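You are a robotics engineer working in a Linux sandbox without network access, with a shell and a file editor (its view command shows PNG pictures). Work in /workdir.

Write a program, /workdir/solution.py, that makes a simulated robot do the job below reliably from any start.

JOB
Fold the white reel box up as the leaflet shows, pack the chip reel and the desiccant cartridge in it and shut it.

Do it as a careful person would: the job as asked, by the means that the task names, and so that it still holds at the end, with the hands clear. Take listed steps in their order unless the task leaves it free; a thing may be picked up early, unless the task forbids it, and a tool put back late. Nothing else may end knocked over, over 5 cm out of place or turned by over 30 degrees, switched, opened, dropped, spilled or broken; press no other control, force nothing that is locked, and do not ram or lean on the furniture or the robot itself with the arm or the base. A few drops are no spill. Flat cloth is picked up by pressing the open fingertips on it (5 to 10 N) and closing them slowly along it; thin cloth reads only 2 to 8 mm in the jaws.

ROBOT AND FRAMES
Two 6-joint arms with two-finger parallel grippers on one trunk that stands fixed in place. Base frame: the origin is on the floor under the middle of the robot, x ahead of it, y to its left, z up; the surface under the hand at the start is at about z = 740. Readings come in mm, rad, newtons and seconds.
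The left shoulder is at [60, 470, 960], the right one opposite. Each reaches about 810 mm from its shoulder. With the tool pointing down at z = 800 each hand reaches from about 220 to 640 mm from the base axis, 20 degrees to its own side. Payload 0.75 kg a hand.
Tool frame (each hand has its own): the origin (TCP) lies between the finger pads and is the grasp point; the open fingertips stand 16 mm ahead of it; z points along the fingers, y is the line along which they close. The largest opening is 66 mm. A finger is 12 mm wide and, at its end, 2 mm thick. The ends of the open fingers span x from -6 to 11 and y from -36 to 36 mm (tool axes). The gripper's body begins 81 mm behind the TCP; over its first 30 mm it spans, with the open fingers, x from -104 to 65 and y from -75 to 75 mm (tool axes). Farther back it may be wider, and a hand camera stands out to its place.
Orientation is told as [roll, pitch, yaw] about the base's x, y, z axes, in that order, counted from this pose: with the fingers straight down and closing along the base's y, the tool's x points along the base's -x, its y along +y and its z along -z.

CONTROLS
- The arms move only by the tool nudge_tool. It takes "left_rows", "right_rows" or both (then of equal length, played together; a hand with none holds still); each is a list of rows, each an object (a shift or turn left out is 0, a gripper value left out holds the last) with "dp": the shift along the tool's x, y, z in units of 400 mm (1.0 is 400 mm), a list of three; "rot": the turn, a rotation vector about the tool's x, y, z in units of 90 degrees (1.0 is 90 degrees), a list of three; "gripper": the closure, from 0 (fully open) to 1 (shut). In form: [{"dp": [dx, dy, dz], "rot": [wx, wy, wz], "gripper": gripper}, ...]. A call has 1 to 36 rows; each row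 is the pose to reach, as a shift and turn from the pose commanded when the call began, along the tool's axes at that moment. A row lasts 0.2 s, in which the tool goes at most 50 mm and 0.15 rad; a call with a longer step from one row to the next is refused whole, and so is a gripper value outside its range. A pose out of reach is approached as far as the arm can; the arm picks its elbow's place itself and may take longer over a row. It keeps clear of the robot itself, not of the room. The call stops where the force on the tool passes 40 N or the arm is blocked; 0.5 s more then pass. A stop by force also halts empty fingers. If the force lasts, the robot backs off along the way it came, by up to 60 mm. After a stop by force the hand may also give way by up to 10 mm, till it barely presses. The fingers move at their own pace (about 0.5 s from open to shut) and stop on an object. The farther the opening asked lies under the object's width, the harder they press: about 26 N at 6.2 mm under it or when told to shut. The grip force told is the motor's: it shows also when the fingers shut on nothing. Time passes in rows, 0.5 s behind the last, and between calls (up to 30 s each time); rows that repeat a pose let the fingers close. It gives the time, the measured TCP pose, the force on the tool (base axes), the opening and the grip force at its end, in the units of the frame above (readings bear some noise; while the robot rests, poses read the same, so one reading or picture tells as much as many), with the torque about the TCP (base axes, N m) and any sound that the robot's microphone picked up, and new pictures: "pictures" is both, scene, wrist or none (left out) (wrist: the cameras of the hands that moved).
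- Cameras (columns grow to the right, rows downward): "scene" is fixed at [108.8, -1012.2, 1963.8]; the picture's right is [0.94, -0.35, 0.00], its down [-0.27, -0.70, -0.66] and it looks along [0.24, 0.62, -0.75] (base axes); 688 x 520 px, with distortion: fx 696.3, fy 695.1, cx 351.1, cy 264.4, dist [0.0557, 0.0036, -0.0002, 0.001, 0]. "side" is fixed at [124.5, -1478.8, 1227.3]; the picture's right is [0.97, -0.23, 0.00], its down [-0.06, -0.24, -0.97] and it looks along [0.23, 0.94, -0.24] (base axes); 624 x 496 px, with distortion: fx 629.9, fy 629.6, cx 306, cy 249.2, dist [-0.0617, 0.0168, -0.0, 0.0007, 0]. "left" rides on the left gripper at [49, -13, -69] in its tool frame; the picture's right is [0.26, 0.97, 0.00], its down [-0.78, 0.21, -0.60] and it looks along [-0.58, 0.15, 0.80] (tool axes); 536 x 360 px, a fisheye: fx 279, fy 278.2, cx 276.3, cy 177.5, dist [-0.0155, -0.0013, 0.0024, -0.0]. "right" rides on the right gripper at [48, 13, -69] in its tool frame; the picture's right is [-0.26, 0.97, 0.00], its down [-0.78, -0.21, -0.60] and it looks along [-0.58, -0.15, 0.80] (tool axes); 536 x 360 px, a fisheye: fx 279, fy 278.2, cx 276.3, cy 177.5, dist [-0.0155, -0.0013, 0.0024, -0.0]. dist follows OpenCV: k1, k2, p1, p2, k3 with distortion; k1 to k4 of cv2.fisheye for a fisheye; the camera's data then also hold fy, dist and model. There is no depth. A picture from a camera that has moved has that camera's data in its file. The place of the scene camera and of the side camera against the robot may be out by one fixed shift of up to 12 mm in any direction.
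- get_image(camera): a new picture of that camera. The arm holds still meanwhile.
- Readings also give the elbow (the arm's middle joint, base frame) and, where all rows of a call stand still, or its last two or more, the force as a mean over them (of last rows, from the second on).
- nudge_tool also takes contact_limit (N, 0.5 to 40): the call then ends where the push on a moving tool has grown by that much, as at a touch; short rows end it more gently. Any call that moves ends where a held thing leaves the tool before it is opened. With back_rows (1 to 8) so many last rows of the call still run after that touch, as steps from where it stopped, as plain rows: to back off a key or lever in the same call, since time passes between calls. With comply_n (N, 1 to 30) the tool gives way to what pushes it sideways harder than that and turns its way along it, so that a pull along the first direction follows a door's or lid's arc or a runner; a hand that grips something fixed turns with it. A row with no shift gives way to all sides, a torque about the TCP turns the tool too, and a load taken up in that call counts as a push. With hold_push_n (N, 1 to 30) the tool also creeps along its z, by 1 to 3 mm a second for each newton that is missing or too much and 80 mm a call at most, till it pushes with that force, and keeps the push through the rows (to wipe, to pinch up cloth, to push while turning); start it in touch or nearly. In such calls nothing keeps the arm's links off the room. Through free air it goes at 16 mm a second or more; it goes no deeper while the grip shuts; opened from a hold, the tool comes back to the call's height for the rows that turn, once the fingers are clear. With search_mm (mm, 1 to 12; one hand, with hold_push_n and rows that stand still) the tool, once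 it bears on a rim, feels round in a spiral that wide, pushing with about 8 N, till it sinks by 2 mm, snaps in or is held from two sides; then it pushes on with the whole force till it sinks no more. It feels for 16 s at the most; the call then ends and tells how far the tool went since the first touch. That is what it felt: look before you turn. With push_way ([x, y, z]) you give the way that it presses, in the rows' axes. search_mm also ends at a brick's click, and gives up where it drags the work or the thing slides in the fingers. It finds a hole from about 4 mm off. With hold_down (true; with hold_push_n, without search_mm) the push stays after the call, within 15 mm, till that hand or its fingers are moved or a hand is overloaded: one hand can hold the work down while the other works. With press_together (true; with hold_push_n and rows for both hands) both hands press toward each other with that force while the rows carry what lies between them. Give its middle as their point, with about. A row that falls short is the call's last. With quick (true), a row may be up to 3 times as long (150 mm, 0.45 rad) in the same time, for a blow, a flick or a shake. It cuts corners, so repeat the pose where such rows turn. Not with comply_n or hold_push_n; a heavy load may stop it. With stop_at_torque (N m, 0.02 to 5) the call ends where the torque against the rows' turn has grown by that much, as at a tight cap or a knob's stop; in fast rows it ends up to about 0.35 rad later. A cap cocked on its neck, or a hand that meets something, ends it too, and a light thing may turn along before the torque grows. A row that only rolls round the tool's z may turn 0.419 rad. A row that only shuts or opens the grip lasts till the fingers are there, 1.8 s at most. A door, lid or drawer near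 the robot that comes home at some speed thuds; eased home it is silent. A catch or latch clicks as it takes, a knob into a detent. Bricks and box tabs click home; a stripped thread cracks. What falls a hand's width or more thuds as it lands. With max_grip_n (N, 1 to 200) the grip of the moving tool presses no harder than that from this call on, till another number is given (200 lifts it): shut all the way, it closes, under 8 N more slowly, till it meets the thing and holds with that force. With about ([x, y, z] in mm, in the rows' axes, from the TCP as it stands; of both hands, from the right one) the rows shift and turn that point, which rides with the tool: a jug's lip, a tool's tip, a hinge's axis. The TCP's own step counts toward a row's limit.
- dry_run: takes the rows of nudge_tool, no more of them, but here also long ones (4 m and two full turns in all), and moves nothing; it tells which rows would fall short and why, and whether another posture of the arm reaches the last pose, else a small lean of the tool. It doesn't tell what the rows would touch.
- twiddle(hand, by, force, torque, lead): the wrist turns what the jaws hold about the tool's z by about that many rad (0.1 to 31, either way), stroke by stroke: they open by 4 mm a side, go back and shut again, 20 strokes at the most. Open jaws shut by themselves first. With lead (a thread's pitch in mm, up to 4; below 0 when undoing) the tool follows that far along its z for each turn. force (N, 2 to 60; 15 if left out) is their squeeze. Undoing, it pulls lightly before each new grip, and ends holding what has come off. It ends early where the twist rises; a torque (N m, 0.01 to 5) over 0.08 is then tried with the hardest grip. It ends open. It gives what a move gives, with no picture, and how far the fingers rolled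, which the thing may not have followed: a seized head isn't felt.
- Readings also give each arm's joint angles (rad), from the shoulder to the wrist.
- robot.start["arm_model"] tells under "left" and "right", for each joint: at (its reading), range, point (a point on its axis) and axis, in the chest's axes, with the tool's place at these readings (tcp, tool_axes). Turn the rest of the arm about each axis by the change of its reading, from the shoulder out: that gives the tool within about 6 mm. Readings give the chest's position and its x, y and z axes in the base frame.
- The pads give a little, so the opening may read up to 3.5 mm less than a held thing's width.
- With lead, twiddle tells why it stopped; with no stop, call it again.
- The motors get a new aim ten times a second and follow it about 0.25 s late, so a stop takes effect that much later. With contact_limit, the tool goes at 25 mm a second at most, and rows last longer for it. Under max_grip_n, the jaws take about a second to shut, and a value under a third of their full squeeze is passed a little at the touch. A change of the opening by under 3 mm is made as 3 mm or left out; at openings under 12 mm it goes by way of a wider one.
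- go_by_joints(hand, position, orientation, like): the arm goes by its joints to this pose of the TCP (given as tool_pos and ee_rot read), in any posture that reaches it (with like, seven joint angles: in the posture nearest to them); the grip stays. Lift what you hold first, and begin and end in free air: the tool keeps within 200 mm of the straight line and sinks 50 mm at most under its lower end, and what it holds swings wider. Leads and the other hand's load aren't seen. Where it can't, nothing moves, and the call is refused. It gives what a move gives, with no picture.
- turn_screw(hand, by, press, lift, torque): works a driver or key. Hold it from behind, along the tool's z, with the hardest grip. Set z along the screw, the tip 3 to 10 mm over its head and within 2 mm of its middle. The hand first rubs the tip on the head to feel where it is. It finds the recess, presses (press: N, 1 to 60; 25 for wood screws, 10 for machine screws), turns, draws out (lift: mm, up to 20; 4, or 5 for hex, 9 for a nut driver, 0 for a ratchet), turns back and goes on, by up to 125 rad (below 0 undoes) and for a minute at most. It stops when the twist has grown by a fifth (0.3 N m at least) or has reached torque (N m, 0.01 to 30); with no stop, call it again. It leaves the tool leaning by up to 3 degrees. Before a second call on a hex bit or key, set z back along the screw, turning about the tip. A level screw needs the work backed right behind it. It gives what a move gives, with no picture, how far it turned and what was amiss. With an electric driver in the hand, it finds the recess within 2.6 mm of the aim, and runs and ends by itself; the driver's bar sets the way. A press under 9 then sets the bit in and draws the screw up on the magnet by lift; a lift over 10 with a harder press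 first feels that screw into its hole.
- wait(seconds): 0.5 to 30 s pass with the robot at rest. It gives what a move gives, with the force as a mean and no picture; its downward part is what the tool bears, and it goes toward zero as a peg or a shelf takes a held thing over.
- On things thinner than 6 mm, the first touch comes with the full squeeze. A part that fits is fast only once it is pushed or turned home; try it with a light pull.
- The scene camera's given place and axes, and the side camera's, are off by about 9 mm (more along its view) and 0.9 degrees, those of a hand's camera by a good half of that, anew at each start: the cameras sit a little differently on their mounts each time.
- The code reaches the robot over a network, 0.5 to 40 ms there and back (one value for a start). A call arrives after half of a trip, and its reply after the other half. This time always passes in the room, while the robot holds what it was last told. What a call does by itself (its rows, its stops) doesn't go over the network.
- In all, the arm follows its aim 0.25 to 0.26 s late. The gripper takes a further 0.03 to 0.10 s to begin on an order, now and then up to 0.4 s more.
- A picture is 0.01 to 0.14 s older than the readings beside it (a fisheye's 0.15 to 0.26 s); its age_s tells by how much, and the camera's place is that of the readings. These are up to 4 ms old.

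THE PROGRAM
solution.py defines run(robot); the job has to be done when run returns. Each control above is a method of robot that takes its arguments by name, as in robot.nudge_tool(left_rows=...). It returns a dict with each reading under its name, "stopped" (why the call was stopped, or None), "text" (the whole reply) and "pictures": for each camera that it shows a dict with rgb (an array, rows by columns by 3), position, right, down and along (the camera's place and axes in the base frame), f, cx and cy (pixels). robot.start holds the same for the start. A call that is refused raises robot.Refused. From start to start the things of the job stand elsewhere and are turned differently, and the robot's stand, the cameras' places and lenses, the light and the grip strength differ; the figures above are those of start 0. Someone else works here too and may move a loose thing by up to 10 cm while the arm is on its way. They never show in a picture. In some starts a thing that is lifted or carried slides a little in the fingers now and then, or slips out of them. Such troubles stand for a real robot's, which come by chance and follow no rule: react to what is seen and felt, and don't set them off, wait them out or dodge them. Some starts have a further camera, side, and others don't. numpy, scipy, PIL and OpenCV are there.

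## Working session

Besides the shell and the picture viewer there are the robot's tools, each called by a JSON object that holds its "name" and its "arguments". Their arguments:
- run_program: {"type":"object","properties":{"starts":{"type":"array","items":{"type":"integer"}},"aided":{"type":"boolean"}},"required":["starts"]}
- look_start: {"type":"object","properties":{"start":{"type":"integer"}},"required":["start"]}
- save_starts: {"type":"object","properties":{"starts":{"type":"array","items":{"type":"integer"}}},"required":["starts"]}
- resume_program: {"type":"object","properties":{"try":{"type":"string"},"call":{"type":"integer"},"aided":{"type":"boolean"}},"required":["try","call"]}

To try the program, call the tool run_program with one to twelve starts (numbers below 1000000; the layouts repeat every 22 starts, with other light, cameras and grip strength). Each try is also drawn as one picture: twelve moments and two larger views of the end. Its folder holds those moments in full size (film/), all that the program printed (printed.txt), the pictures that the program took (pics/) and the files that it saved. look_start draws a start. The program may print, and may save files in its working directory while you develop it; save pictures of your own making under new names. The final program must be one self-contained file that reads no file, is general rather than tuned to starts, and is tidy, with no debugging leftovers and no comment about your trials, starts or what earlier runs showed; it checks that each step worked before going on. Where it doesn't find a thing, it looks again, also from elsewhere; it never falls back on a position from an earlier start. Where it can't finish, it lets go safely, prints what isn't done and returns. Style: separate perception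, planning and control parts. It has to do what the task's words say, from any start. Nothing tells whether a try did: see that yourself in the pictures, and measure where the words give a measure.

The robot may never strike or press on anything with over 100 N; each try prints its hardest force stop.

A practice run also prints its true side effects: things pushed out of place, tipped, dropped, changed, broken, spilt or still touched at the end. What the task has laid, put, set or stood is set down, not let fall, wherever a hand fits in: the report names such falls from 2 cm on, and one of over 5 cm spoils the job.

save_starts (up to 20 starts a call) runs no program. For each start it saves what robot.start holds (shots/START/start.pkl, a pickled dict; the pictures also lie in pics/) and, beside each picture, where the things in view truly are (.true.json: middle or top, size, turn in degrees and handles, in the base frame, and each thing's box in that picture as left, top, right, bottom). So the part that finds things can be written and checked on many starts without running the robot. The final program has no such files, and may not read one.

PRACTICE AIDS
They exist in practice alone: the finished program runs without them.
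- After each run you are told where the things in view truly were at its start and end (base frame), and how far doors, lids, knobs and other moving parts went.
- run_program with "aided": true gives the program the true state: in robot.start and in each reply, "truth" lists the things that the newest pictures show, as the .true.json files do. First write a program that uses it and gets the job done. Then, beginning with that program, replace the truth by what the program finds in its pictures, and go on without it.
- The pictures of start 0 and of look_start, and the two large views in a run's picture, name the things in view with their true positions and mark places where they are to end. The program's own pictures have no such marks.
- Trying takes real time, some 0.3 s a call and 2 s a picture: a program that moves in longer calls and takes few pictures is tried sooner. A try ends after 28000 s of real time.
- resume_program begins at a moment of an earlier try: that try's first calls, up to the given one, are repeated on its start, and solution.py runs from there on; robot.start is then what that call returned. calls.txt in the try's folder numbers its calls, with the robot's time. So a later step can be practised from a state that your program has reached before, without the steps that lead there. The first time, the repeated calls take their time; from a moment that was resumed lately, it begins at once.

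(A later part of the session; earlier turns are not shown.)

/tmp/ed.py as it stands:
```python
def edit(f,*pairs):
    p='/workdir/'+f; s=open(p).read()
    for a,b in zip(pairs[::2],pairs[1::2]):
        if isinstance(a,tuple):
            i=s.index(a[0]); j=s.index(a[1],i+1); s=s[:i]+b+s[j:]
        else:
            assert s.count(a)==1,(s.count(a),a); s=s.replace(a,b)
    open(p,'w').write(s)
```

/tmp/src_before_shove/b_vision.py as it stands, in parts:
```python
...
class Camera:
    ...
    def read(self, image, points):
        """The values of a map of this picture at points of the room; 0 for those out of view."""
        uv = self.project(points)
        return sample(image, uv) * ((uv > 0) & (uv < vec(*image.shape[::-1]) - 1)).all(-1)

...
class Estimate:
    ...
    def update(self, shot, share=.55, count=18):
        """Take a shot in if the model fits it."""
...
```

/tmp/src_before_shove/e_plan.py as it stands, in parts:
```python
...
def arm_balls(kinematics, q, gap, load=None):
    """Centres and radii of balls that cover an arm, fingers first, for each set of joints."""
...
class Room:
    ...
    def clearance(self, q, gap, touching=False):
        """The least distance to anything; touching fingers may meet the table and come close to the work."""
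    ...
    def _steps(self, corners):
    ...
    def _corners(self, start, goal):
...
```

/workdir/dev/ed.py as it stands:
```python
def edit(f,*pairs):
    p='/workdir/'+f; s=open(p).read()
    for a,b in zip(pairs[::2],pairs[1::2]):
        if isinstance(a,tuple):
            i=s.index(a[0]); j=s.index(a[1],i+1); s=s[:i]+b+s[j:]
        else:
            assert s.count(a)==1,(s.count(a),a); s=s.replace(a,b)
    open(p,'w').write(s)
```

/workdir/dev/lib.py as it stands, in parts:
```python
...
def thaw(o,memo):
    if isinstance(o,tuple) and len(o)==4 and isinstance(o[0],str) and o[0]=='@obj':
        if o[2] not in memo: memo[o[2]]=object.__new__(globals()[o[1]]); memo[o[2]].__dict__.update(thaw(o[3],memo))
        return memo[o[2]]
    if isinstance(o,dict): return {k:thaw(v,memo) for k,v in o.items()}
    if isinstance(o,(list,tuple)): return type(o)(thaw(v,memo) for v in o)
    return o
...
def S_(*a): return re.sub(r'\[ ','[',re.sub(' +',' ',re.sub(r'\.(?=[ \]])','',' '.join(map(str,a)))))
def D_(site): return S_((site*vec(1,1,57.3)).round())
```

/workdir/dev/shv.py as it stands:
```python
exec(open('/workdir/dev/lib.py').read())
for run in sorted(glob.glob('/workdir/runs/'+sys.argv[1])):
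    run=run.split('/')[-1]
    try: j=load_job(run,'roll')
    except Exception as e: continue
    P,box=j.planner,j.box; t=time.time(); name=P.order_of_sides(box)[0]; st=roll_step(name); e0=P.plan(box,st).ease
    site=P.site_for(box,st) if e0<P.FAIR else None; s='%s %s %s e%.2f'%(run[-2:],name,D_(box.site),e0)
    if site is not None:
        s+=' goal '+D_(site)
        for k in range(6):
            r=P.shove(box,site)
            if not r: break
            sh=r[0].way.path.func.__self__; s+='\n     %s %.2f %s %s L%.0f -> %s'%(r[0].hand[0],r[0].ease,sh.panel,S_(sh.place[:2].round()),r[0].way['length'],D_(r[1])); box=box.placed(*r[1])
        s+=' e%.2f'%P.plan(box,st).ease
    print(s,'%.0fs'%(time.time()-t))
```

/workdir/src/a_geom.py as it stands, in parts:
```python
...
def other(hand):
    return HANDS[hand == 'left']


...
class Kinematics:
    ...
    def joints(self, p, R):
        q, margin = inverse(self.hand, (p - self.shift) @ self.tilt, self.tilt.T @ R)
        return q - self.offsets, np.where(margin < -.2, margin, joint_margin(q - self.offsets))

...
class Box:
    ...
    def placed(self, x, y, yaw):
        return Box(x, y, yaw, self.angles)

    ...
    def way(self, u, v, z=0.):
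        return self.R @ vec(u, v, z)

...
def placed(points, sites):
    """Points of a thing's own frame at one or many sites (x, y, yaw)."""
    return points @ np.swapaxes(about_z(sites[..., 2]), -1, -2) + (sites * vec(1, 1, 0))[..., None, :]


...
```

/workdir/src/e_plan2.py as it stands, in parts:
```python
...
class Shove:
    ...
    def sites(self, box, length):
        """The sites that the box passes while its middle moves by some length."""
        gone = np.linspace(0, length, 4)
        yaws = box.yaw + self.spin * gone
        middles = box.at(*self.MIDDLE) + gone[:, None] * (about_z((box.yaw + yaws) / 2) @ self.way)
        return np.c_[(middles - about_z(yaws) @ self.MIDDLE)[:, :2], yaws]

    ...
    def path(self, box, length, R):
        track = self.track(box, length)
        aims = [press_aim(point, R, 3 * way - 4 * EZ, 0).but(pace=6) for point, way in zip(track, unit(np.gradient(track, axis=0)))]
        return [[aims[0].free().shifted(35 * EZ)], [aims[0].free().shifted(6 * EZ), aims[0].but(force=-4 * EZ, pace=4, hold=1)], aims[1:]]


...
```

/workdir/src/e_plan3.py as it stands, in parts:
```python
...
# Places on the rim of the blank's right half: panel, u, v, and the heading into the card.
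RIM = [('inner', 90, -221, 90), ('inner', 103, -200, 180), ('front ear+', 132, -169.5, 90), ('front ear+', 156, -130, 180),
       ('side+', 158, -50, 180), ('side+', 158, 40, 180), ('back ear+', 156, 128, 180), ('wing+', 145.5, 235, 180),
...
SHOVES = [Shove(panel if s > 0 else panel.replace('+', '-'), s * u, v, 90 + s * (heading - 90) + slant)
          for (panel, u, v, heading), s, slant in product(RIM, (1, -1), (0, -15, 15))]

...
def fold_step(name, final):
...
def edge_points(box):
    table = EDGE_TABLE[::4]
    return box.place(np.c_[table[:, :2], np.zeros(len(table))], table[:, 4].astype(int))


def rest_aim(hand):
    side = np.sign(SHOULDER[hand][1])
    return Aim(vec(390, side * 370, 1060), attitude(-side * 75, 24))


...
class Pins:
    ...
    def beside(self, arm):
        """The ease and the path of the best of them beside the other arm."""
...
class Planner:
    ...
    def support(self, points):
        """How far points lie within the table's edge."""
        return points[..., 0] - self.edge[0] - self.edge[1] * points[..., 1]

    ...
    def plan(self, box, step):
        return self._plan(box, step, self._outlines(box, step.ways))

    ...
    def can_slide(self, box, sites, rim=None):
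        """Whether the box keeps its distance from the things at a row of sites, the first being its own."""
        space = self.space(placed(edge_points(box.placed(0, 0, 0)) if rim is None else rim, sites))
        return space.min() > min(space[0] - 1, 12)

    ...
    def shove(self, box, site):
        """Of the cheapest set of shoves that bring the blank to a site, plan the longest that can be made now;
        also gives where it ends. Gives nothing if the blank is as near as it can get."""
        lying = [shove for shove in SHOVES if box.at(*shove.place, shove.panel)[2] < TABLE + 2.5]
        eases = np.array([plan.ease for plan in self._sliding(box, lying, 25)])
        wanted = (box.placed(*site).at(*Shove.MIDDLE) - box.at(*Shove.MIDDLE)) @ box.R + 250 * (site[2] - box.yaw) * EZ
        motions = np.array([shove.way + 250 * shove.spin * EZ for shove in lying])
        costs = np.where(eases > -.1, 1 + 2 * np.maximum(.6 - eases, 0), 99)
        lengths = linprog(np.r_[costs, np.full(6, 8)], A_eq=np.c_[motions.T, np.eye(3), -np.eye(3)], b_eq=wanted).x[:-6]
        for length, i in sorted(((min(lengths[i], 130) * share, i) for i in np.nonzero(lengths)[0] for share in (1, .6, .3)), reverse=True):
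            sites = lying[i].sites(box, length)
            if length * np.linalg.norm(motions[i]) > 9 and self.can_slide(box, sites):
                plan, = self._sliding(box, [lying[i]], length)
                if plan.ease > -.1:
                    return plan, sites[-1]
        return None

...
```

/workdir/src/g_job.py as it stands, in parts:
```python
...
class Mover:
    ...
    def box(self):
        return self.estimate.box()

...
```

```bash
cd /workdir && cat > /tmp/e.py <<'EOF'
exec(open('/workdir/dev/ed.py').read())
edit('src/e_plan3.py', '''            if length * np.linalg.norm(motions[i]) > 9 and self.can_slide(box, sites):
''', '''            now, last, after = (self.support(edge_points(box.placed(*where))).min() for where in (box.site, site, sites[-1]))
            if length * np.linalg.norm(motions[i]) > 9 and after > min(now - 25, last - 25, 30) and self.can_slide(box, sites):
''', '''plan the longest that can be made now;
        also gives where it ends. Gives nothing if the blank is as near as it can get."""''', '''plan the longest that keeps it off the things
        and the table's edge; also gives where it ends. Gives nothing if the blank is as near as it can get."""''', "for share in (1, .6, .3)", "for share in (1, .6, .3, .15)")
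EOF
python3 /tmp/e.py; dev/mk "free whole" && dev/fk 13 14; python3 dev/shv.py '122*3[268]' | tr '\n' ';' | sed 's/  */ /g'
```

```text
folding flap: no clear way for the right hand
folding flap: no clear way for the right hand
folding flap: no clear way for the right hand
folding flap: no clear way for the right hand
folding flap: no clear way for the right hand
folding flap: no clear way for the right hand
folding flap: no clear way for the right hand
step 4
achieve:2606 < stand_up:2619 < fold_lid:2663 < trial:2852 sol.Failure: folding flap did not work
cpu 38 s
bearings   edge [232.   0.];shove  to 311 344 182;shove  to 323 265 171;shove  to 336 136 172;shove  to 317 266 185;shove  to 360 202 166;shove  to 355 124 173;shove  to 350 194 171;shove  to 343 258 186;shove  to 388 192 166;shove  to 441 162 154;shove  to 447 183 160;shove  to 433 190 164;shove  to 379 206 180;
32 side+ [461 -58 26] e-inf goal [428 -35 -12]; r 0.94 front ear- [-132 -170] L44 -> [415 -29 13]; l 0.45 flap [65 418] L90 -> [408 -116 -9]; r 0.53 inner [90 -221] L43 -> [422 -74 -2]; r 0.55 inner [-90 -221] L22 -> [428 -54 -3]; r 0.92 inner [-90 -221] L18 -> [425 -36 -5]; l 0.88 wing- [-146 332] L13 -> [430 -36 -10] e0.71 4s;36 side+ [416 -127 24] e-inf goal [428 -60 9]; r 0.92 front ear- [-132 -170] L44 -> [372 -96 10]; r 0.65 front ear- [-132 -170] L59 -> [371 -38 4]; r 0.69 inner [-103 -200] L18 -> [403 -38 13]; l 0.46 flap [65 418] L30 -> [405 -68 6]; r 0.52 front ear- [-156 -130] L17 -> [427 -60 11] e0.45 5s;38 side+ [473 -106 36] e-inf goal [446 -60 -19]; l 0.38 wing+ [127 359] L39 -> [482 -146 30]; r 0.94 front ear- [-132 -170] L130 -> [444 -26 18]; l -0.08 flap [65 418] L123 -> [437 -145 -11]; r 0.95 inner [90 -221] L70 -> [433 -76 -10]; l 0.57 wing- [-146 332] L24 -> [441 -72 -21]; r 0.64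 front ear+ [132 -170] L9 -> [444 -63 -20] e0.15 6s;
```

{"name": "run_program", "arguments": {"starts": [48,60,63,64,58,35], "aided": true}}

```text
start 48: the program ran to its end; ended at 42 s after 30 calls; force stops 0; side effects: none; picture: runs/125_start48/film.png
truly, at the start (base frame, mm): white reel box middle [366.0, -94.0, 741.0], turned -5.0 degrees; chip reel middle [580.0, -347.0, 835.0], turned 1.0 degrees; white reel box inside top [367.0, -92.0, 743.0], turned -5.0 degrees; desiccant cartridge middle [557.0, 426.0, 748.0], turned -124.0 degrees; white reel box back wall middle [378.0, 43.0, 741.0], turned to -0.0 degrees (shut 90.0, open 0.0); white reel box lid middle [390.0, 174.0, 741.0], turned to 0.0 degrees (shut 90.0, open 0.0); white reel box left back ear middle [247.0, 54.0, 741.0], turned to 0.0 degrees (shut 90.0, open 0.0); white reel box left lid wing middle [268.0, 188.0, 741.0], turned to 0.0 degrees (shut 90.0, open 0.0); white reel box right back ear middle [510.0, 31.0, 741.0], turned to 0.0 degrees (shut 90.0, open 0.0); white reel box right lid wing middle [512.0, 167.0, 741.0], turned to 0.0 degrees (shut 90.0, open 0.0); white reel box left side middle [235.0, -83.0, 741.0], turned to 0.0 degrees (shut 90.0, open 0.0); white reel box lid flap middle [401.0, 301.0, 741.0], turned to 0.0 degrees (shut 90.0, open 0.0); white reel box right side middle [498.0, -105.0, 741.0], turned to 0.0 degrees (shut 90.0, open 0.0); box leaflet middle [707.0, 17.0, 873.0], turned -90.0 degrees; white reel box front wall middle [355.0, -231.0, 741.0], turned to -0.0 degrees (shut 90.0, open 0.0); white reel box left front ear middle [223.0, -220.0, 741.0], turned to -0.0 degrees (shut 90.0, open 0.0)
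truly, at the end (base frame, mm): white reel box middle [366.0, -94.0, 741.0], turned -5.0 degrees; chip reel middle [580.0, -347.0, 835.0], turned 1.0 degrees; white reel box inside top [367.0, -92.0, 743.0], turned -5.0 degrees; desiccant cartridge middle [557.0, 426.0, 748.0], turned -124.0 degrees; white reel box lid flap middle [401.0, 301.0, 741.0], turned to 0.0 degrees (shut 90.0, open 0.0); white reel box inner wall middle [350.0, -288.0, 741.0], turned to 0.0 degrees (shut 90.0, open 0.0); white reel box wall top middle [352.0, -260.0, 741.0], turned to -0.0 degrees (shut 90.0, open 0.0); white reel box front wall middle [355.0, -231.0, 741.0], turned to -0.0 degrees (shut 90.0, open 0.0); white reel box right front ear middle [486.0, -242.0, 741.0], turned to -0.0 degrees (shut 90.0, open 0.0); reel holder middle [579.0, -347.0, 761.0], turned -89.0 degrees; white reel box lid middle [390.0, 174.0, 741.0], turned to 0.0 degrees (shut 90.0, open 0.0); white reel box left lid wing middle [268.0, 188.0, 741.0], turned to 0.0 degrees (shut 90.0, open 0.0); white reel box left front ear middle [223.0, -220.0, 741.0], turned to -0.0 degrees (shut 90.0, open 0.0); white reel box right lid wing middle [512.0, 167.0, 741.0], turned to 0.0 degrees (shut 90.0, open 0.0); white reel box right side middle [498.0, -105.0, 741.0], turned to 0.0 degrees (shut 90.0, open 0.0)
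truly, parts that move: white reel box back wall turns from 90 (shut) to 0 (open) degrees: -0 at the start, -0 to -0 on the way, -0 at the end; white reel box lid turns from 90 (shut) to 0 (open) degrees: 0 at the start, 0 to 0 on the way, 0 at the end; white reel box left back ear turns from 90 (shut) to 0 (open) degrees: 0 at the start, 0 to 0 on the way, 0 at the end; white reel box left lid wing turns from 90 (shut) to 0 (open) degrees: 0 at the start, 0 to 0 on the way, 0 at the end; white reel box right back ear turns from 90 (shut) to 0 (open) degrees: 0 at the start, 0 to 0 on the way, 0 at the end; white reel box right lid wing turns from 90 (shut) to 0 (open) degrees: 0 at the start, 0 to 0 on the way, 0 at the end; white reel box left side turns from 90 (shut) to 0 (open) degrees: 0 at the start, 0 to 0 on the way, 0 at the end; white reel box lid flap turns from 90 (shut) to 0 (open) degrees: 0 at the start, 0 to 0 on the way, 0 at the end
step 0
<lambda>:891 < locate_box:891 < find_box:2191 < get_bearings:2212 < <lambda>:2790 < <lambda>:2698 < trial:2852 ValueError: operands could not be broadcast together with shapes (1606,) (12,4) (1606,)

start 60: the program ran to its end; ended at 42 s after 30 calls; force stops 0; side effects: none; picture: runs/125_start60/film.png
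truly, at the start (base frame, mm): white reel box middle [474.0, -109.0, 741.0], turned 36.0 degrees; chip reel middle [688.0, -412.0, 835.0], turned -32.0 degrees; white reel box inside top [473.0, -108.0, 743.0], turned 36.0 degrees; desiccant cartridge middle [380.0, 383.0, 748.0], turned -174.0 degrees; white reel box lid middle [317.0, 109.0, 741.0], turned to 0.0 degrees (shut 90.0, open 0.0); white reel box left lid wing middle [216.0, 41.0, 741.0], turned to 0.0 degrees (shut 90.0, open 0.0); white reel box back wall middle [394.0, 2.0, 741.0], turned to -0.0 degrees (shut 90.0, open 0.0); white reel box left back ear middle [287.0, -75.0, 741.0], turned to 0.0 degrees (shut 90.0, open 0.0); white reel box lid flap middle [242.0, 213.0, 741.0], turned to 0.0 degrees (shut 90.0, open 0.0); white reel box right lid wing middle [414.0, 184.0, 741.0], turned to 0.0 degrees (shut 90.0, open 0.0); white reel box right back ear middle [502.0, 79.0, 741.0], turned to 0.0 degrees (shut 90.0, open 0.0); white reel box left side middle [367.0, -186.0, 741.0], turned to 0.0 degrees (shut 90.0, open 0.0); white reel box right side middle [582.0, -32.0, 741.0], turned to 0.0 degrees (shut 90.0, open 0.0)
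truly, at the end (base frame, mm): white reel box middle [474.0, -109.0, 741.0], turned 36.0 degrees; chip reel middle [688.0, -412.0, 835.0], turned -32.0 degrees; white reel box inside top [473.0, -108.0, 743.0], turned 36.0 degrees; desiccant cartridge middle [380.0, 383.0, 748.0], turned -174.0 degrees; white reel box left front ear middle [448.0, -298.0, 741.0], turned to 0.0 degrees (shut 90.0, open 0.0); white reel box left side middle [367.0, -186.0, 741.0], turned to 0.0 degrees (shut 90.0, open 0.0); white reel box right lid wing middle [414.0, 184.0, 741.0], turned to 0.0 degrees (shut 90.0, open 0.0); white reel box lid flap middle [242.0, 213.0, 741.0], turned to 0.0 degrees (shut 90.0, open 0.0); white reel box wall top middle [572.0, -244.0, 741.0], turned to -0.0 degrees (shut 90.0, open 0.0); white reel box front wall middle [555.0, -220.0, 741.0], turned to -0.0 degrees (shut 90.0, open 0.0); white reel box inner wall middle [588.0, -267.0, 741.0], turned to -0.0 degrees (shut 90.0, open 0.0); white reel box lid middle [317.0, 109.0, 741.0], turned to 0.0 degrees (shut 90.0, open 0.0); reel holder middle [687.0, -411.0, 761.0], turned -122.0 degrees
truly, parts that move: white reel box lid turns from 90 (shut) to 0 (open) degrees: 0 at the start, 0 to 0 on the way, 0 at the end; white reel box left lid wing turns from 90 (shut) to 0 (open) degrees: 0 at the start, 0 to 0 on the way, 0 at the end; white reel box back wall turns from 90 (shut) to 0 (open) degrees: -0 at the start, -0 to -0 on the way, -0 at the end; white reel box left back ear turns from 90 (shut) to 0 (open) degrees: 0 at the start, 0 to 0 on the way, 0 at the end; white reel box lid flap turns from 90 (shut) to 0 (open) degrees: 0 at the start, 0 to 0 on the way, 0 at the end; white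 reel box right lid wing turns from 90 (shut) to 0 (open) degrees: 0 at the start, 0 to 0 on the way, 0 at the end; white reel box right back ear turns from 90 (shut) to 0 (open) degrees: 0 at the start, 0 to 0 on the way, 0 at the end; white reel box left side turns from 90 (shut) to 0 (open) degrees: 0 at the start, 0 to 0 on the way, 0 at the end
step 0
<lambda>:891 < locate_box:891 < find_box:2191 < get_bearings:2212 < <lambda>:2790 < <lambda>:2698 < trial:2852 ValueError: operands could not be broadcast together with shapes (1606,) (12,4) (1606,)

start 63: the program ran to its end; ended at 42 s after 30 calls; force stops 0; side effects: none; picture: runs/125_start63/film.png
truly, at the start (base frame, mm): white reel box middle [406.0, -68.0, 741.0], turned 6.0 degrees; chip reel middle [650.0, -297.0, 835.0], turned -12.0 degrees; white reel box inside top [406.0, -67.0, 743.0], turned 6.0 degrees; desiccant cartridge middle [415.0, 452.0, 748.0], turned -67.0 degrees; white reel box back wall middle [392.0, 68.0, 741.0], turned to -0.0 degrees (shut 90.0, open 0.0); white reel box left back ear middle [260.0, 54.0, 741.0], turned to 0.0 degrees (shut 90.0, open 0.0); white reel box lid middle [377.0, 199.0, 741.0], turned to 0.0 degrees (shut 90.0, open 0.0); white reel box left lid wing middle [255.0, 190.0, 741.0], turned to 0.0 degrees (shut 90.0, open 0.0); white reel box right back ear middle [523.0, 82.0, 741.0], turned to 0.0 degrees (shut 90.0, open 0.0); white reel box right lid wing middle [499.0, 216.0, 741.0], turned to 0.0 degrees (shut 90.0, open 0.0); white reel box left side middle [275.0, -82.0, 741.0], turned to 0.0 degrees (shut 90.0, open 0.0); white reel box lid flap middle [364.0, 326.0, 741.0], turned to 0.0 degrees (shut 90.0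, open 0.0); white reel box right side middle [538.0, -54.0, 741.0], turned to 0.0 degrees (shut 90.0, open 0.0); white reel box front wall middle [421.0, -205.0, 741.0], turned to -0.0 degrees (shut 90.0, open 0.0); white reel box left front ear middle [290.0, -219.0, 741.0], turned to 0.0 degrees (shut 90.0, open 0.0); white reel box wall top middle [424.0, -233.0, 741.0], turned to -0.0 degrees (shut 90.0, open 0.0)
truly, at the end (base frame, mm): white reel box middle [406.0, -68.0, 741.0], turned 6.0 degrees; chip reel middle [650.0, -297.0, 835.0], turned -12.0 degrees; white reel box inside top [406.0, -67.0, 743.0], turned 6.0 degrees; desiccant cartridge middle [415.0, 452.0, 748.0], turned -67.0 degrees; white reel box lid flap middle [364.0, 326.0, 741.0], turned to 0.0 degrees (shut 90.0, open 0.0); white reel box inner wall middle [427.0, -262.0, 741.0], turned to 0.0 degrees (shut 90.0, open 0.0); white reel box wall top middle [424.0, -233.0, 741.0], turned to -0.0 degrees (shut 90.0, open 0.0); white reel box front wall middle [421.0, -205.0, 741.0], turned to -0.0 degrees (shut 90.0, open 0.0); white reel box lid middle [377.0, 199.0, 741.0], turned to 0.0 degrees (shut 90.0, open 0.0); white reel box left front ear middle [290.0, -219.0, 741.0], turned to 0.0 degrees (shut 90.0, open 0.0); white reel box right lid wing middle [499.0, 216.0, 741.0], turned to 0.0 degrees (shut 90.0, open 0.0); white reel box left lid wing middle [255.0, 190.0, 741.0], turned to 0.0 degrees (shut 90.0, open 0.0); white reel box right front ear middle [552.0, -191.0, 741.0], turned to -0.0 degrees (shut 90.0, open 0.0); reel holder middle [648.0, -296.0, 761.0], turned -102.0 degrees; white reel box back wall middle [392.0, 68.0, 741.0], turned to -0.0 degrees (shut 90.0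, open 0.0)
truly, parts that move: white reel box back wall turns from 90 (shut) to 0 (open) degrees: -0 at the start, -0 to -0 on the way, -0 at the end; white reel box left back ear turns from 90 (shut) to 0 (open) degrees: 0 at the start, 0 to 0 on the way, 0 at the end; white reel box lid turns from 90 (shut) to 0 (open) degrees: 0 at the start, 0 to 0 on the way, 0 at the end; white reel box left lid wing turns from 90 (shut) to 0 (open) degrees: 0 at the start, 0 to 0 on the way, 0 at the end; white reel box right back ear turns from 90 (shut) to 0 (open) degrees: 0 at the start, 0 to 0 on the way, 0 at the end; white reel box right lid wing turns from 90 (shut) to 0 (open) degrees: 0 at the start, 0 to 0 on the way, 0 at the end; white reel box left side turns from 90 (shut) to 0 (open) degrees: 0 at the start, 0 to 0 on the way, 0 at the end; white reel box lid flap turns from 90 (shut) to 0 (open) degrees: 0 at the start, 0 to 0 on the way, 0 at the end
step 0
<lambda>:891 < locate_box:891 < find_box:2191 < get_bearings:2212 < <lambda>:2790 < <lambda>:2698 < trial:2852 ValueError: operands could not be broadcast together with shapes (1606,) (12,4) (1606,)

start 64: the program ran to its end; ended at 42 s after 30 calls; force stops 0; side effects: none; picture: runs/125_start64/film.png
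truly, at the start (base frame, mm): white reel box middle [391.0, -140.0, 741.0], turned 5.0 degrees; chip reel middle [471.0, -445.0, 835.0], turned 2.0 degrees; white reel box inside top [391.0, -138.0, 743.0], turned 5.0 degrees; desiccant cartridge middle [455.0, 370.0, 748.0], turned -123.0 degrees; white reel box lid middle [366.0, 128.0, 741.0], turned to 0.0 degrees (shut 90.0, open 0.0); white reel box back wall middle [378.0, -3.0, 741.0], turned to -0.0 degrees (shut 90.0, open 0.0); white reel box left lid wing middle [244.0, 120.0, 741.0], turned to 0.0 degrees (shut 90.0, open 0.0); white reel box left back ear middle [247.0, -16.0, 741.0], turned to 0.0 degrees (shut 90.0, open 0.0); white reel box right lid wing middle [487.0, 144.0, 741.0], turned to 0.0 degrees (shut 90.0, open 0.0); white reel box right back ear middle [510.0, 9.0, 741.0], turned to 0.0 degrees (shut 90.0, open 0.0); white reel box lid flap middle [354.0, 255.0, 741.0], turned to 0.0 degrees (shut 90.0, open 0.0); white reel box left side middle [260.0, -152.0, 741.0], turned to 0.0 degrees (shut 90.0, open 0.0); white reel box inner wall middle [410.0, -333.0, 741.0], turned to 0.0 degrees (shut 90.0, open 0.0); white reel box wall top middle [407.0, -305.0, 741.0], turned to -0.0 degrees (shut 90.0, open 0.0); white reel box front wall middle [404.0, -276.0, 741.0], turned to -0.0 degrees (shut 90.0, open 0.0); reel holder middle [470.0, -445.0, 761.0], turned -88.0 degrees
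truly, at the end (base frame, mm): white reel box middle [391.0, -140.0, 741.0], turned 5.0 degrees; chip reel middle [471.0, -445.0, 835.0], turned 2.0 degrees; white reel box inside top [391.0, -138.0, 743.0], turned 5.0 degrees; desiccant cartridge middle [455.0, 370.0, 748.0], turned -123.0 degrees; white reel box inner wall middle [410.0, -333.0, 741.0], turned to 0.0 degrees (shut 90.0, open 0.0); white reel box wall top middle [407.0, -305.0, 741.0], turned to -0.0 degrees (shut 90.0, open 0.0); reel holder middle [470.0, -445.0, 761.0], turned -88.0 degrees; white reel box front wall middle [404.0, -276.0, 741.0], turned to -0.0 degrees (shut 90.0, open 0.0); white reel box lid flap middle [354.0, 255.0, 741.0], turned to 0.0 degrees (shut 90.0, open 0.0); white reel box left front ear middle [273.0, -289.0, 741.0], turned to 0.0 degrees (shut 90.0, open 0.0); white reel box right front ear middle [536.0, -264.0, 741.0], turned to -0.0 degrees (shut 90.0, open 0.0); white reel box lid middle [366.0, 128.0, 741.0], turned to 0.0 degrees (shut 90.0, open 0.0); white reel box right lid wing middle [487.0, 144.0, 741.0], turned to 0.0 degrees (shut 90.0, open 0.0); white reel box left side middle [260.0, -152.0, 741.0], turned to 0.0 degrees (shut 90.0, open 0.0); white reel box right side middle [523.0, -127.0, 741.0], turned to 0.0 degrees (shut 90.0, open 0.0); white reel box left lid wing middle [244.0, 120.0, 741.0], turned to 0.0 degrees (shut 90.0, open 0.0)
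truly, parts that move: white reel box lid turns from 90 (shut) to 0 (open) degrees: 0 at the start, 0 to 0 on the way, 0 at the end; white reel box back wall turns from 90 (shut) to 0 (open) degrees: -0 at the start, -0 to -0 on the way, -0 at the end; white reel box left lid wing turns from 90 (shut) to 0 (open) degrees: 0 at the start, 0 to 0 on the way, 0 at the end; white reel box left back ear turns from 90 (shut) to 0 (open) degrees: 0 at the start, 0 to 0 on the way, 0 at the end; white reel box right lid wing turns from 90 (shut) to 0 (open) degrees: 0 at the start, 0 to 0 on the way, 0 at the end; white reel box right back ear turns from 90 (shut) to 0 (open) degrees: 0 at the start, 0 to 0 on the way, 0 at the end; white reel box lid flap turns from 90 (shut) to 0 (open) degrees: 0 at the start, 0 to 0 on the way, 0 at the end; white reel box left side turns from 90 (shut) to 0 (open) degrees: 0 at the start, 0 to 0 on the way, 0 at the end
step 0
<lambda>:891 < locate_box:891 < find_box:2191 < get_bearings:2212 < <lambda>:2790 < <lambda>:2698 < trial:2852 ValueError: operands could not be broadcast together with shapes (1606,) (12,4) (1606,)

start 58: the program ran to its end; ended at 42 s after 30 calls; force stops 0; side effects: none; picture: runs/125_start58/film.png
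truly, at the start (base frame, mm): white reel box middle [421.0, -126.0, 741.0], turned 24.0 degrees; chip reel middle [582.0, -443.0, 835.0], turned 31.0 degrees; white reel box inside top [420.0, -125.0, 743.0], turned 24.0 degrees; desiccant cartridge middle [267.0, 421.0, 748.0], turned 91.0 degrees; white reel box lid middle [312.0, 120.0, 741.0], turned to 0.0 degrees (shut 90.0, open 0.0); white reel box left lid wing middle [199.0, 74.0, 741.0], turned to 0.0 degrees (shut 90.0, open 0.0); white reel box back wall middle [366.0, -1.0, 741.0], turned to -0.0 degrees (shut 90.0, open 0.0); white reel box left back ear middle [245.0, -54.0, 741.0], turned to 0.0 degrees (shut 90.0, open 0.0); white reel box lid flap middle [261.0, 237.0, 741.0], turned to 0.0 degrees (shut 90.0, open 0.0); white reel box right lid wing middle [423.0, 173.0, 741.0], turned to 0.0 degrees (shut 90.0, open 0.0); white reel box right back ear middle [487.0, 52.0, 741.0], turned to 0.0 degrees (shut 90.0, open 0.0); white reel box left side middle [300.0, -180.0, 741.0], turned to 0.0 degrees (shut 90.0, open 0.0); white reel box right side middle [542.0, -73.0, 741.0], turned to 0.0 degrees (shut 90.0, open 0.0)
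truly, at the end (base frame, mm): white reel box middle [421.0, -126.0, 741.0], turned 24.0 degrees; chip reel middle [582.0, -443.0, 835.0], turned 31.0 degrees; white reel box inside top [420.0, -125.0, 743.0], turned 24.0 degrees; desiccant cartridge middle [267.0, 421.0, 748.0], turned 91.0 degrees; white reel box left front ear middle [355.0, -305.0, 741.0], turned to 0.0 degrees (shut 90.0, open 0.0); white reel box inner wall middle [499.0, -304.0, 741.0], turned to 0.0 degrees (shut 90.0, open 0.0); white reel box wall top middle [488.0, -278.0, 741.0], turned to -0.0 degrees (shut 90.0, open 0.0); white reel box front wall middle [476.0, -252.0, 741.0], turned to -0.0 degrees (shut 90.0, open 0.0); reel holder middle [581.0, -444.0, 761.0], turned -59.0 degrees; white reel box lid flap middle [261.0, 237.0, 741.0], turned to 0.0 degrees (shut 90.0, open 0.0); white reel box right lid wing middle [423.0, 173.0, 741.0], turned to 0.0 degrees (shut 90.0, open 0.0); white reel box left side middle [300.0, -180.0, 741.0], turned to 0.0 degrees (shut 90.0, open 0.0); white reel box lid middle [312.0, 120.0, 741.0], turned to 0.0 degrees (shut 90.0, open 0.0); white reel box right front ear middle [597.0, -199.0, 741.0], turned to -0.0 degrees (shut 90.0, open 0.0)
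truly, parts that move: white reel box lid turns from 90 (shut) to 0 (open) degrees: 0 at the start, 0 to 0 on the way, 0 at the end; white reel box left lid wing turns from 90 (shut) to 0 (open) degrees: 0 at the start, 0 to 0 on the way, 0 at the end; white reel box back wall turns from 90 (shut) to 0 (open) degrees: -0 at the start, -0 to -0 on the way, -0 at the end; white reel box left back ear turns from 90 (shut) to 0 (open) degrees: 0 at the start, 0 to 0 on the way, 0 at the end; white reel box lid flap turns from 90 (shut) to 0 (open) degrees: 0 at the start, 0 to 0 on the way, 0 at the end; white reel box right lid wing turns from 90 (shut) to 0 (open) degrees: 0 at the start, 0 to 0 on the way, 0 at the end; white reel box right back ear turns from 90 (shut) to 0 (open) degrees: 0 at the start, 0 to 0 on the way, 0 at the end; white reel box left side turns from 90 (shut) to 0 (open) degrees: 0 at the start, 0 to 0 on the way, 0 at the end
step 0
<lambda>:891 < locate_box:891 < find_box:2191 < get_bearings:2212 < <lambda>:2790 < <lambda>:2698 < trial:2852 ValueError: operands could not be broadcast together with shapes (1606,) (12,4) (1606,)

start 35: the program ran to its end; ended at 42 s after 30 calls; force stops 0; side effects: none; picture: runs/125_start35/film.png
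truly, at the start (base frame, mm): white reel box middle [427.0, 291.0, 741.0], turned 146.0 degrees; chip reel middle [529.0, -282.0, 835.0], turned -10.0 degrees; white reel box inside top [426.0, 289.0, 743.0], turned 146.0 degrees; desiccant cartridge middle [466.0, 600.0, 748.0], turned -151.0 degrees; white reel box lid middle [278.0, 66.0, 741.0], turned to 0.0 degrees (shut 90.0, open 0.0); white reel box lid flap middle [208.0, -40.0, 741.0], turned to 0.0 degrees (shut 90.0, open 0.0); white reel box left lid wing middle [378.0, -4.0, 741.0], turned to 0.0 degrees (shut 90.0, open 0.0); white reel box right lid wing middle [174.0, 131.0, 741.0], turned to 0.0 degrees (shut 90.0, open 0.0); white reel box back wall middle [351.0, 176.0, 741.0], turned to -0.0 degrees (shut 90.0, open 0.0); white reel box right side middle [317.0, 364.0, 741.0], turned to 0.0 degrees (shut 90.0, open 0.0); white reel box left back ear middle [461.0, 104.0, 741.0], turned to 0.0 degrees (shut 90.0, open 0.0); white reel box right back ear middle [241.0, 250.0, 741.0], turned to 0.0 degrees (shut 90.0, open 0.0); white reel box right front ear middle [393.0, 478.0, 741.0], turned to 0.0 degrees (shut 90.0, open 0.0); white reel box front wall middle [503.0, 405.0, 741.0], turned to -0.0 degrees (shut 90.0, open 0.0); white reel box wall top middle [519.0, 429.0, 741.0], turned to -0.0 degrees (shut 90.0, open 0.0); white reel box inner wall middle [534.0, 453.0, 741.0], turned to 0.0 degrees (shut 90.0, open 0.0)
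truly, at the end (base frame, mm): white reel box middle [427.0, 291.0, 741.0], turned 146.0 degrees; chip reel middle [529.0, -282.0, 835.0], turned -10.0 degrees; white reel box inside top [426.0, 289.0, 743.0], turned 146.0 degrees; desiccant cartridge middle [466.0, 600.0, 748.0], turned -151.0 degrees; white reel box right side middle [317.0, 364.0, 741.0], turned to 0.0 degrees (shut 90.0, open 0.0); white reel box right front ear middle [393.0, 478.0, 741.0], turned to 0.0 degrees (shut 90.0, open 0.0); white reel box front wall middle [503.0, 405.0, 741.0], turned to -0.0 degrees (shut 90.0, open 0.0); white reel box wall top middle [519.0, 429.0, 741.0], turned to -0.0 degrees (shut 90.0, open 0.0); reel holder middle [527.0, -282.0, 761.0], turned -100.0 degrees; white reel box inner wall middle [534.0, 453.0, 741.0], turned to 0.0 degrees (shut 90.0, open 0.0); white reel box right back ear middle [241.0, 250.0, 741.0], turned to 0.0 degrees (shut 90.0, open 0.0); white reel box back wall middle [351.0, 176.0, 741.0], turned to -0.0 degrees (shut 90.0, open 0.0); white reel box left side middle [537.0, 218.0, 741.0], turned to 0.0 degrees (shut 90.0, open 0.0); white reel box left front ear middle [613.0, 332.0, 741.0], turned to -0.0 degrees (shut 90.0, open 0.0); white reel box left back ear middle [461.0, 104.0, 741.0], turned to 0.0 degrees (shut 90.0, open 0.0)
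truly, parts that move: white reel box lid turns from 90 (shut) to 0 (open) degrees: 0 at the start, 0 to 0 on the way, 0 at the end; white reel box lid flap turns from 90 (shut) to 0 (open) degrees: 0 at the start, 0 to 0 on the way, 0 at the end; white reel box left lid wing turns from 90 (shut) to 0 (open) degrees: 0 at the start, 0 to 0 on the way, 0 at the end; white reel box right lid wing turns from 90 (shut) to 0 (open) degrees: 0 at the start, 0 to 0 on the way, 0 at the end; white reel box back wall turns from 90 (shut) to 0 (open) degrees: -0 at the start, -0 to -0 on the way, -0 at the end; white reel box right side turns from 90 (shut) to 0 (open) degrees: 0 at the start, 0 to 0 on the way, 0 at the end; white reel box left back ear turns from 90 (shut) to 0 (open) degrees: 0 at the start, 0 to 0 on the way, 0 at the end; white reel box right back ear turns from 90 (shut) to 0 (open) degrees: 0 at the start, 0 to 0 on the way, 0 at the end
step 0
<lambda>:891 < locate_box:891 < find_box:2191 < get_bearings:2212 < <lambda>:2790 < <lambda>:2698 < trial:2852 ValueError: operands could not be broadcast together with shapes (1606,) (12,4) (1606,)
```

```bash
cd /workdir && sed -i 's/^RIM = \[(/SHOVE_PLACES = [(/; s/product(RIM, (1, -1)/product(SHOVE_PLACES, (1, -1)/; s/^       (\x27side+\x27, 158, -50/                (\x27side+\x27, 158, -50/; s/^       (\x27wing+\x27, 145.5, 332/                (\x27wing+\x27, 145.5, 332/' src/e_plan3.py && cat > dev/dup.py <<'EOF'
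import ast,glob,collections,re
src=''.join(open(f).read() for f in sorted(glob.glob('/workdir/src/[a-y]_*.py'))); N=collections.Counter(); T=ast.parse(src)
for n in T.body:
    if isinstance(n,(ast.FunctionDef,ast.ClassDef)): N[n.name]+=1
    elif isinstance(n,ast.Assign): N.update(x.id for t in n.targets for x in ast.walk(t) if isinstance(x,ast.Name) and isinstance(x.ctx,ast.Store))
d=[k for k,v in N.items() if v>1]
if d: print('DUPLICATE',d)
u=[k for k in {*N,*(n.name for n in ast.walk(T) if isinstance(n,ast.FunctionDef))} if len(re.findall(r'\b'+k+r'\b',src))==1 and k not in('run',) and k[:2]!='__']
if u: print('UNUSED',u)
EOF
echo 'python3 dev/dup.py' >> dev/mk; python3 dev/dup.py; cp /tmp/marks.pkl v/marks13.pkl; cat > dev/l13.py <<'EOF'
exec(open('/workdir/dev/lib.py').read())
M=pickle.load(open('/workdir/v/marks13.pkl','rb')); j=thaw(M[list(M)[-1]]['job'],{}); P,box=j.planner,j.box
pl=P.plan(box,fold_step('flap',124)); h=pl.hand; o=other(h); print(D_(box.site),pl.ease,h,pl.way.path.keywords)
a=pl.way.path(box)[0][0]; b=pl.helper(box)[0][0]; K=j.estimate.kinematics
q=lambda h,a:K(h).joints(a.tcp,a.R)[0]
room=P.room(h,box).beside(arm_balls(K(o),q(o,b),66)); print(q(h,rest_aim(h))*57.3,q(h,a)*57.3,q(o,b)*57.3,a.point,b.point,room.clearance(q(h,a),66),room.clearance(q(h,rest_aim(h)),66),P.room(h,box).clearance(q(h,a),66))
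for c in list(room._corners(q(h,rest_aim(h)),q(h,a)))[:9:2]: print(S_(room.clearance(room._steps(c),66).round()))
EOF
python3 dev/l13.py
```

```text
[405 205 184] 0.4716716515922282 right {'name': 'flap', 'along': 55, 'finger': 1, 'swing': 0, 'final': 124, 'lean': 14}
[  3.4  -9.6 101.9  23.   80.6 -74. ] [  35.    26.2  110.5   19.2   36.6 -158.8] [-46.3  57.5  55.5 -38.7  69.8 101.7] [ 379.9 -224.7  771.7] [365.8 -23.3 778. ] 17.206806244582303 136.66215322859307 17.206806244582303
[137 137 128 106 85 63 43 25 7 6 14 5 -16 -29 -14 1 17]
[137 137 137 137 136 136 120 100 81 63 46 31 26 33 23 7 -6 1 17 18 17]
[137 137 137 137 136 136 136 136 136 120 102 82 65 49 40 37 37 31 22 24 18 18 17]
[137 137 137 136 136 136 136 136 136 135 135 135 128 109 91 75 62 52 48 47 47 36 21 20 17]
[137 137 136 136 136 135 135 135 135 135 135 134 134 134 134 134 134 134 128 113 98 85 76 71 53 40 32 24 21 17]
```

```bash
cd /workdir && grep "!!" /tmp/log.txt | head -2 | cut -c1-150; sed -i "s/fold_step('flap',124)/tilt_step('flap')/" dev/l13.py; python3 dev/l13.py
```

```text
#483 t1360 tilt flap !!no clear way for the right hand
#485 t1368 tilt flap !!no clear way for the right hand
[405 205 184] 0.24717569754704716 left {'name': 'front', 'along': 0, 'finger': 1, 'swing': 0, 'pinned': 'flap', 'top': 45, 'share': 0.5}
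[ -3.4  -9.6 101.9 -23.   80.6  74. ] [-24.7  18.5 113.5   0.   48.  -28.7] [ 35.6  33.6  95.1   3.6  46.  -28.1] [397.4 313.1 827.6] [ 433. -196.  778.] 34.59862649982989 136.66215322859307 34.59862649982989
[137 137 136 136 136 135 135 134 126 108 91 74 59 45 35]
[137 137 137 137 136 136 136 136 135 135 135 134 130 113 97 81 67 49 35]
[137 137 137 137 137 136 136 136 136 136 135 135 135 134 134 134 120 104 78 54 35]
[137 137 137 136 136 136 136 136 136 136 136 135 135 135 135 135 134 134 134 120 88 58 35]
[137 137 136 136 136 135 135 135 135 135 135 135 135 135 135 135 135 135 135 135 135 134 133 114 84 56 35]
```

```bash
cd /workdir && cat >> dev/l13.py <<'EOF'
room=P.room(o,box).beside(arm_balls(K(h),q(h,rest_aim(h)),66)); print()
for c in list(room._corners(q(o,rest_aim(o)),q(o,b)))[:11:2]: print(S_(room.clearance(room._steps(c),66).round()[-12:]))
EOF
python3 dev/l13.py | tail -6
```

```text
[137 136 112 81 48 17 -5 -27 -20 -8 11]
[136 136 111 78 45 12 -11 -7 0 12 11 11]
[136 135 113 81 50 21 9 14 17 11 11 11]
[135 134 129 99 70 44 34 37 26 10 11 11]
[132 132 131 103 81 66 52 43 22 9 10 11]
[130 124 120 124 98 77 63 49 22 8 9 11]
```

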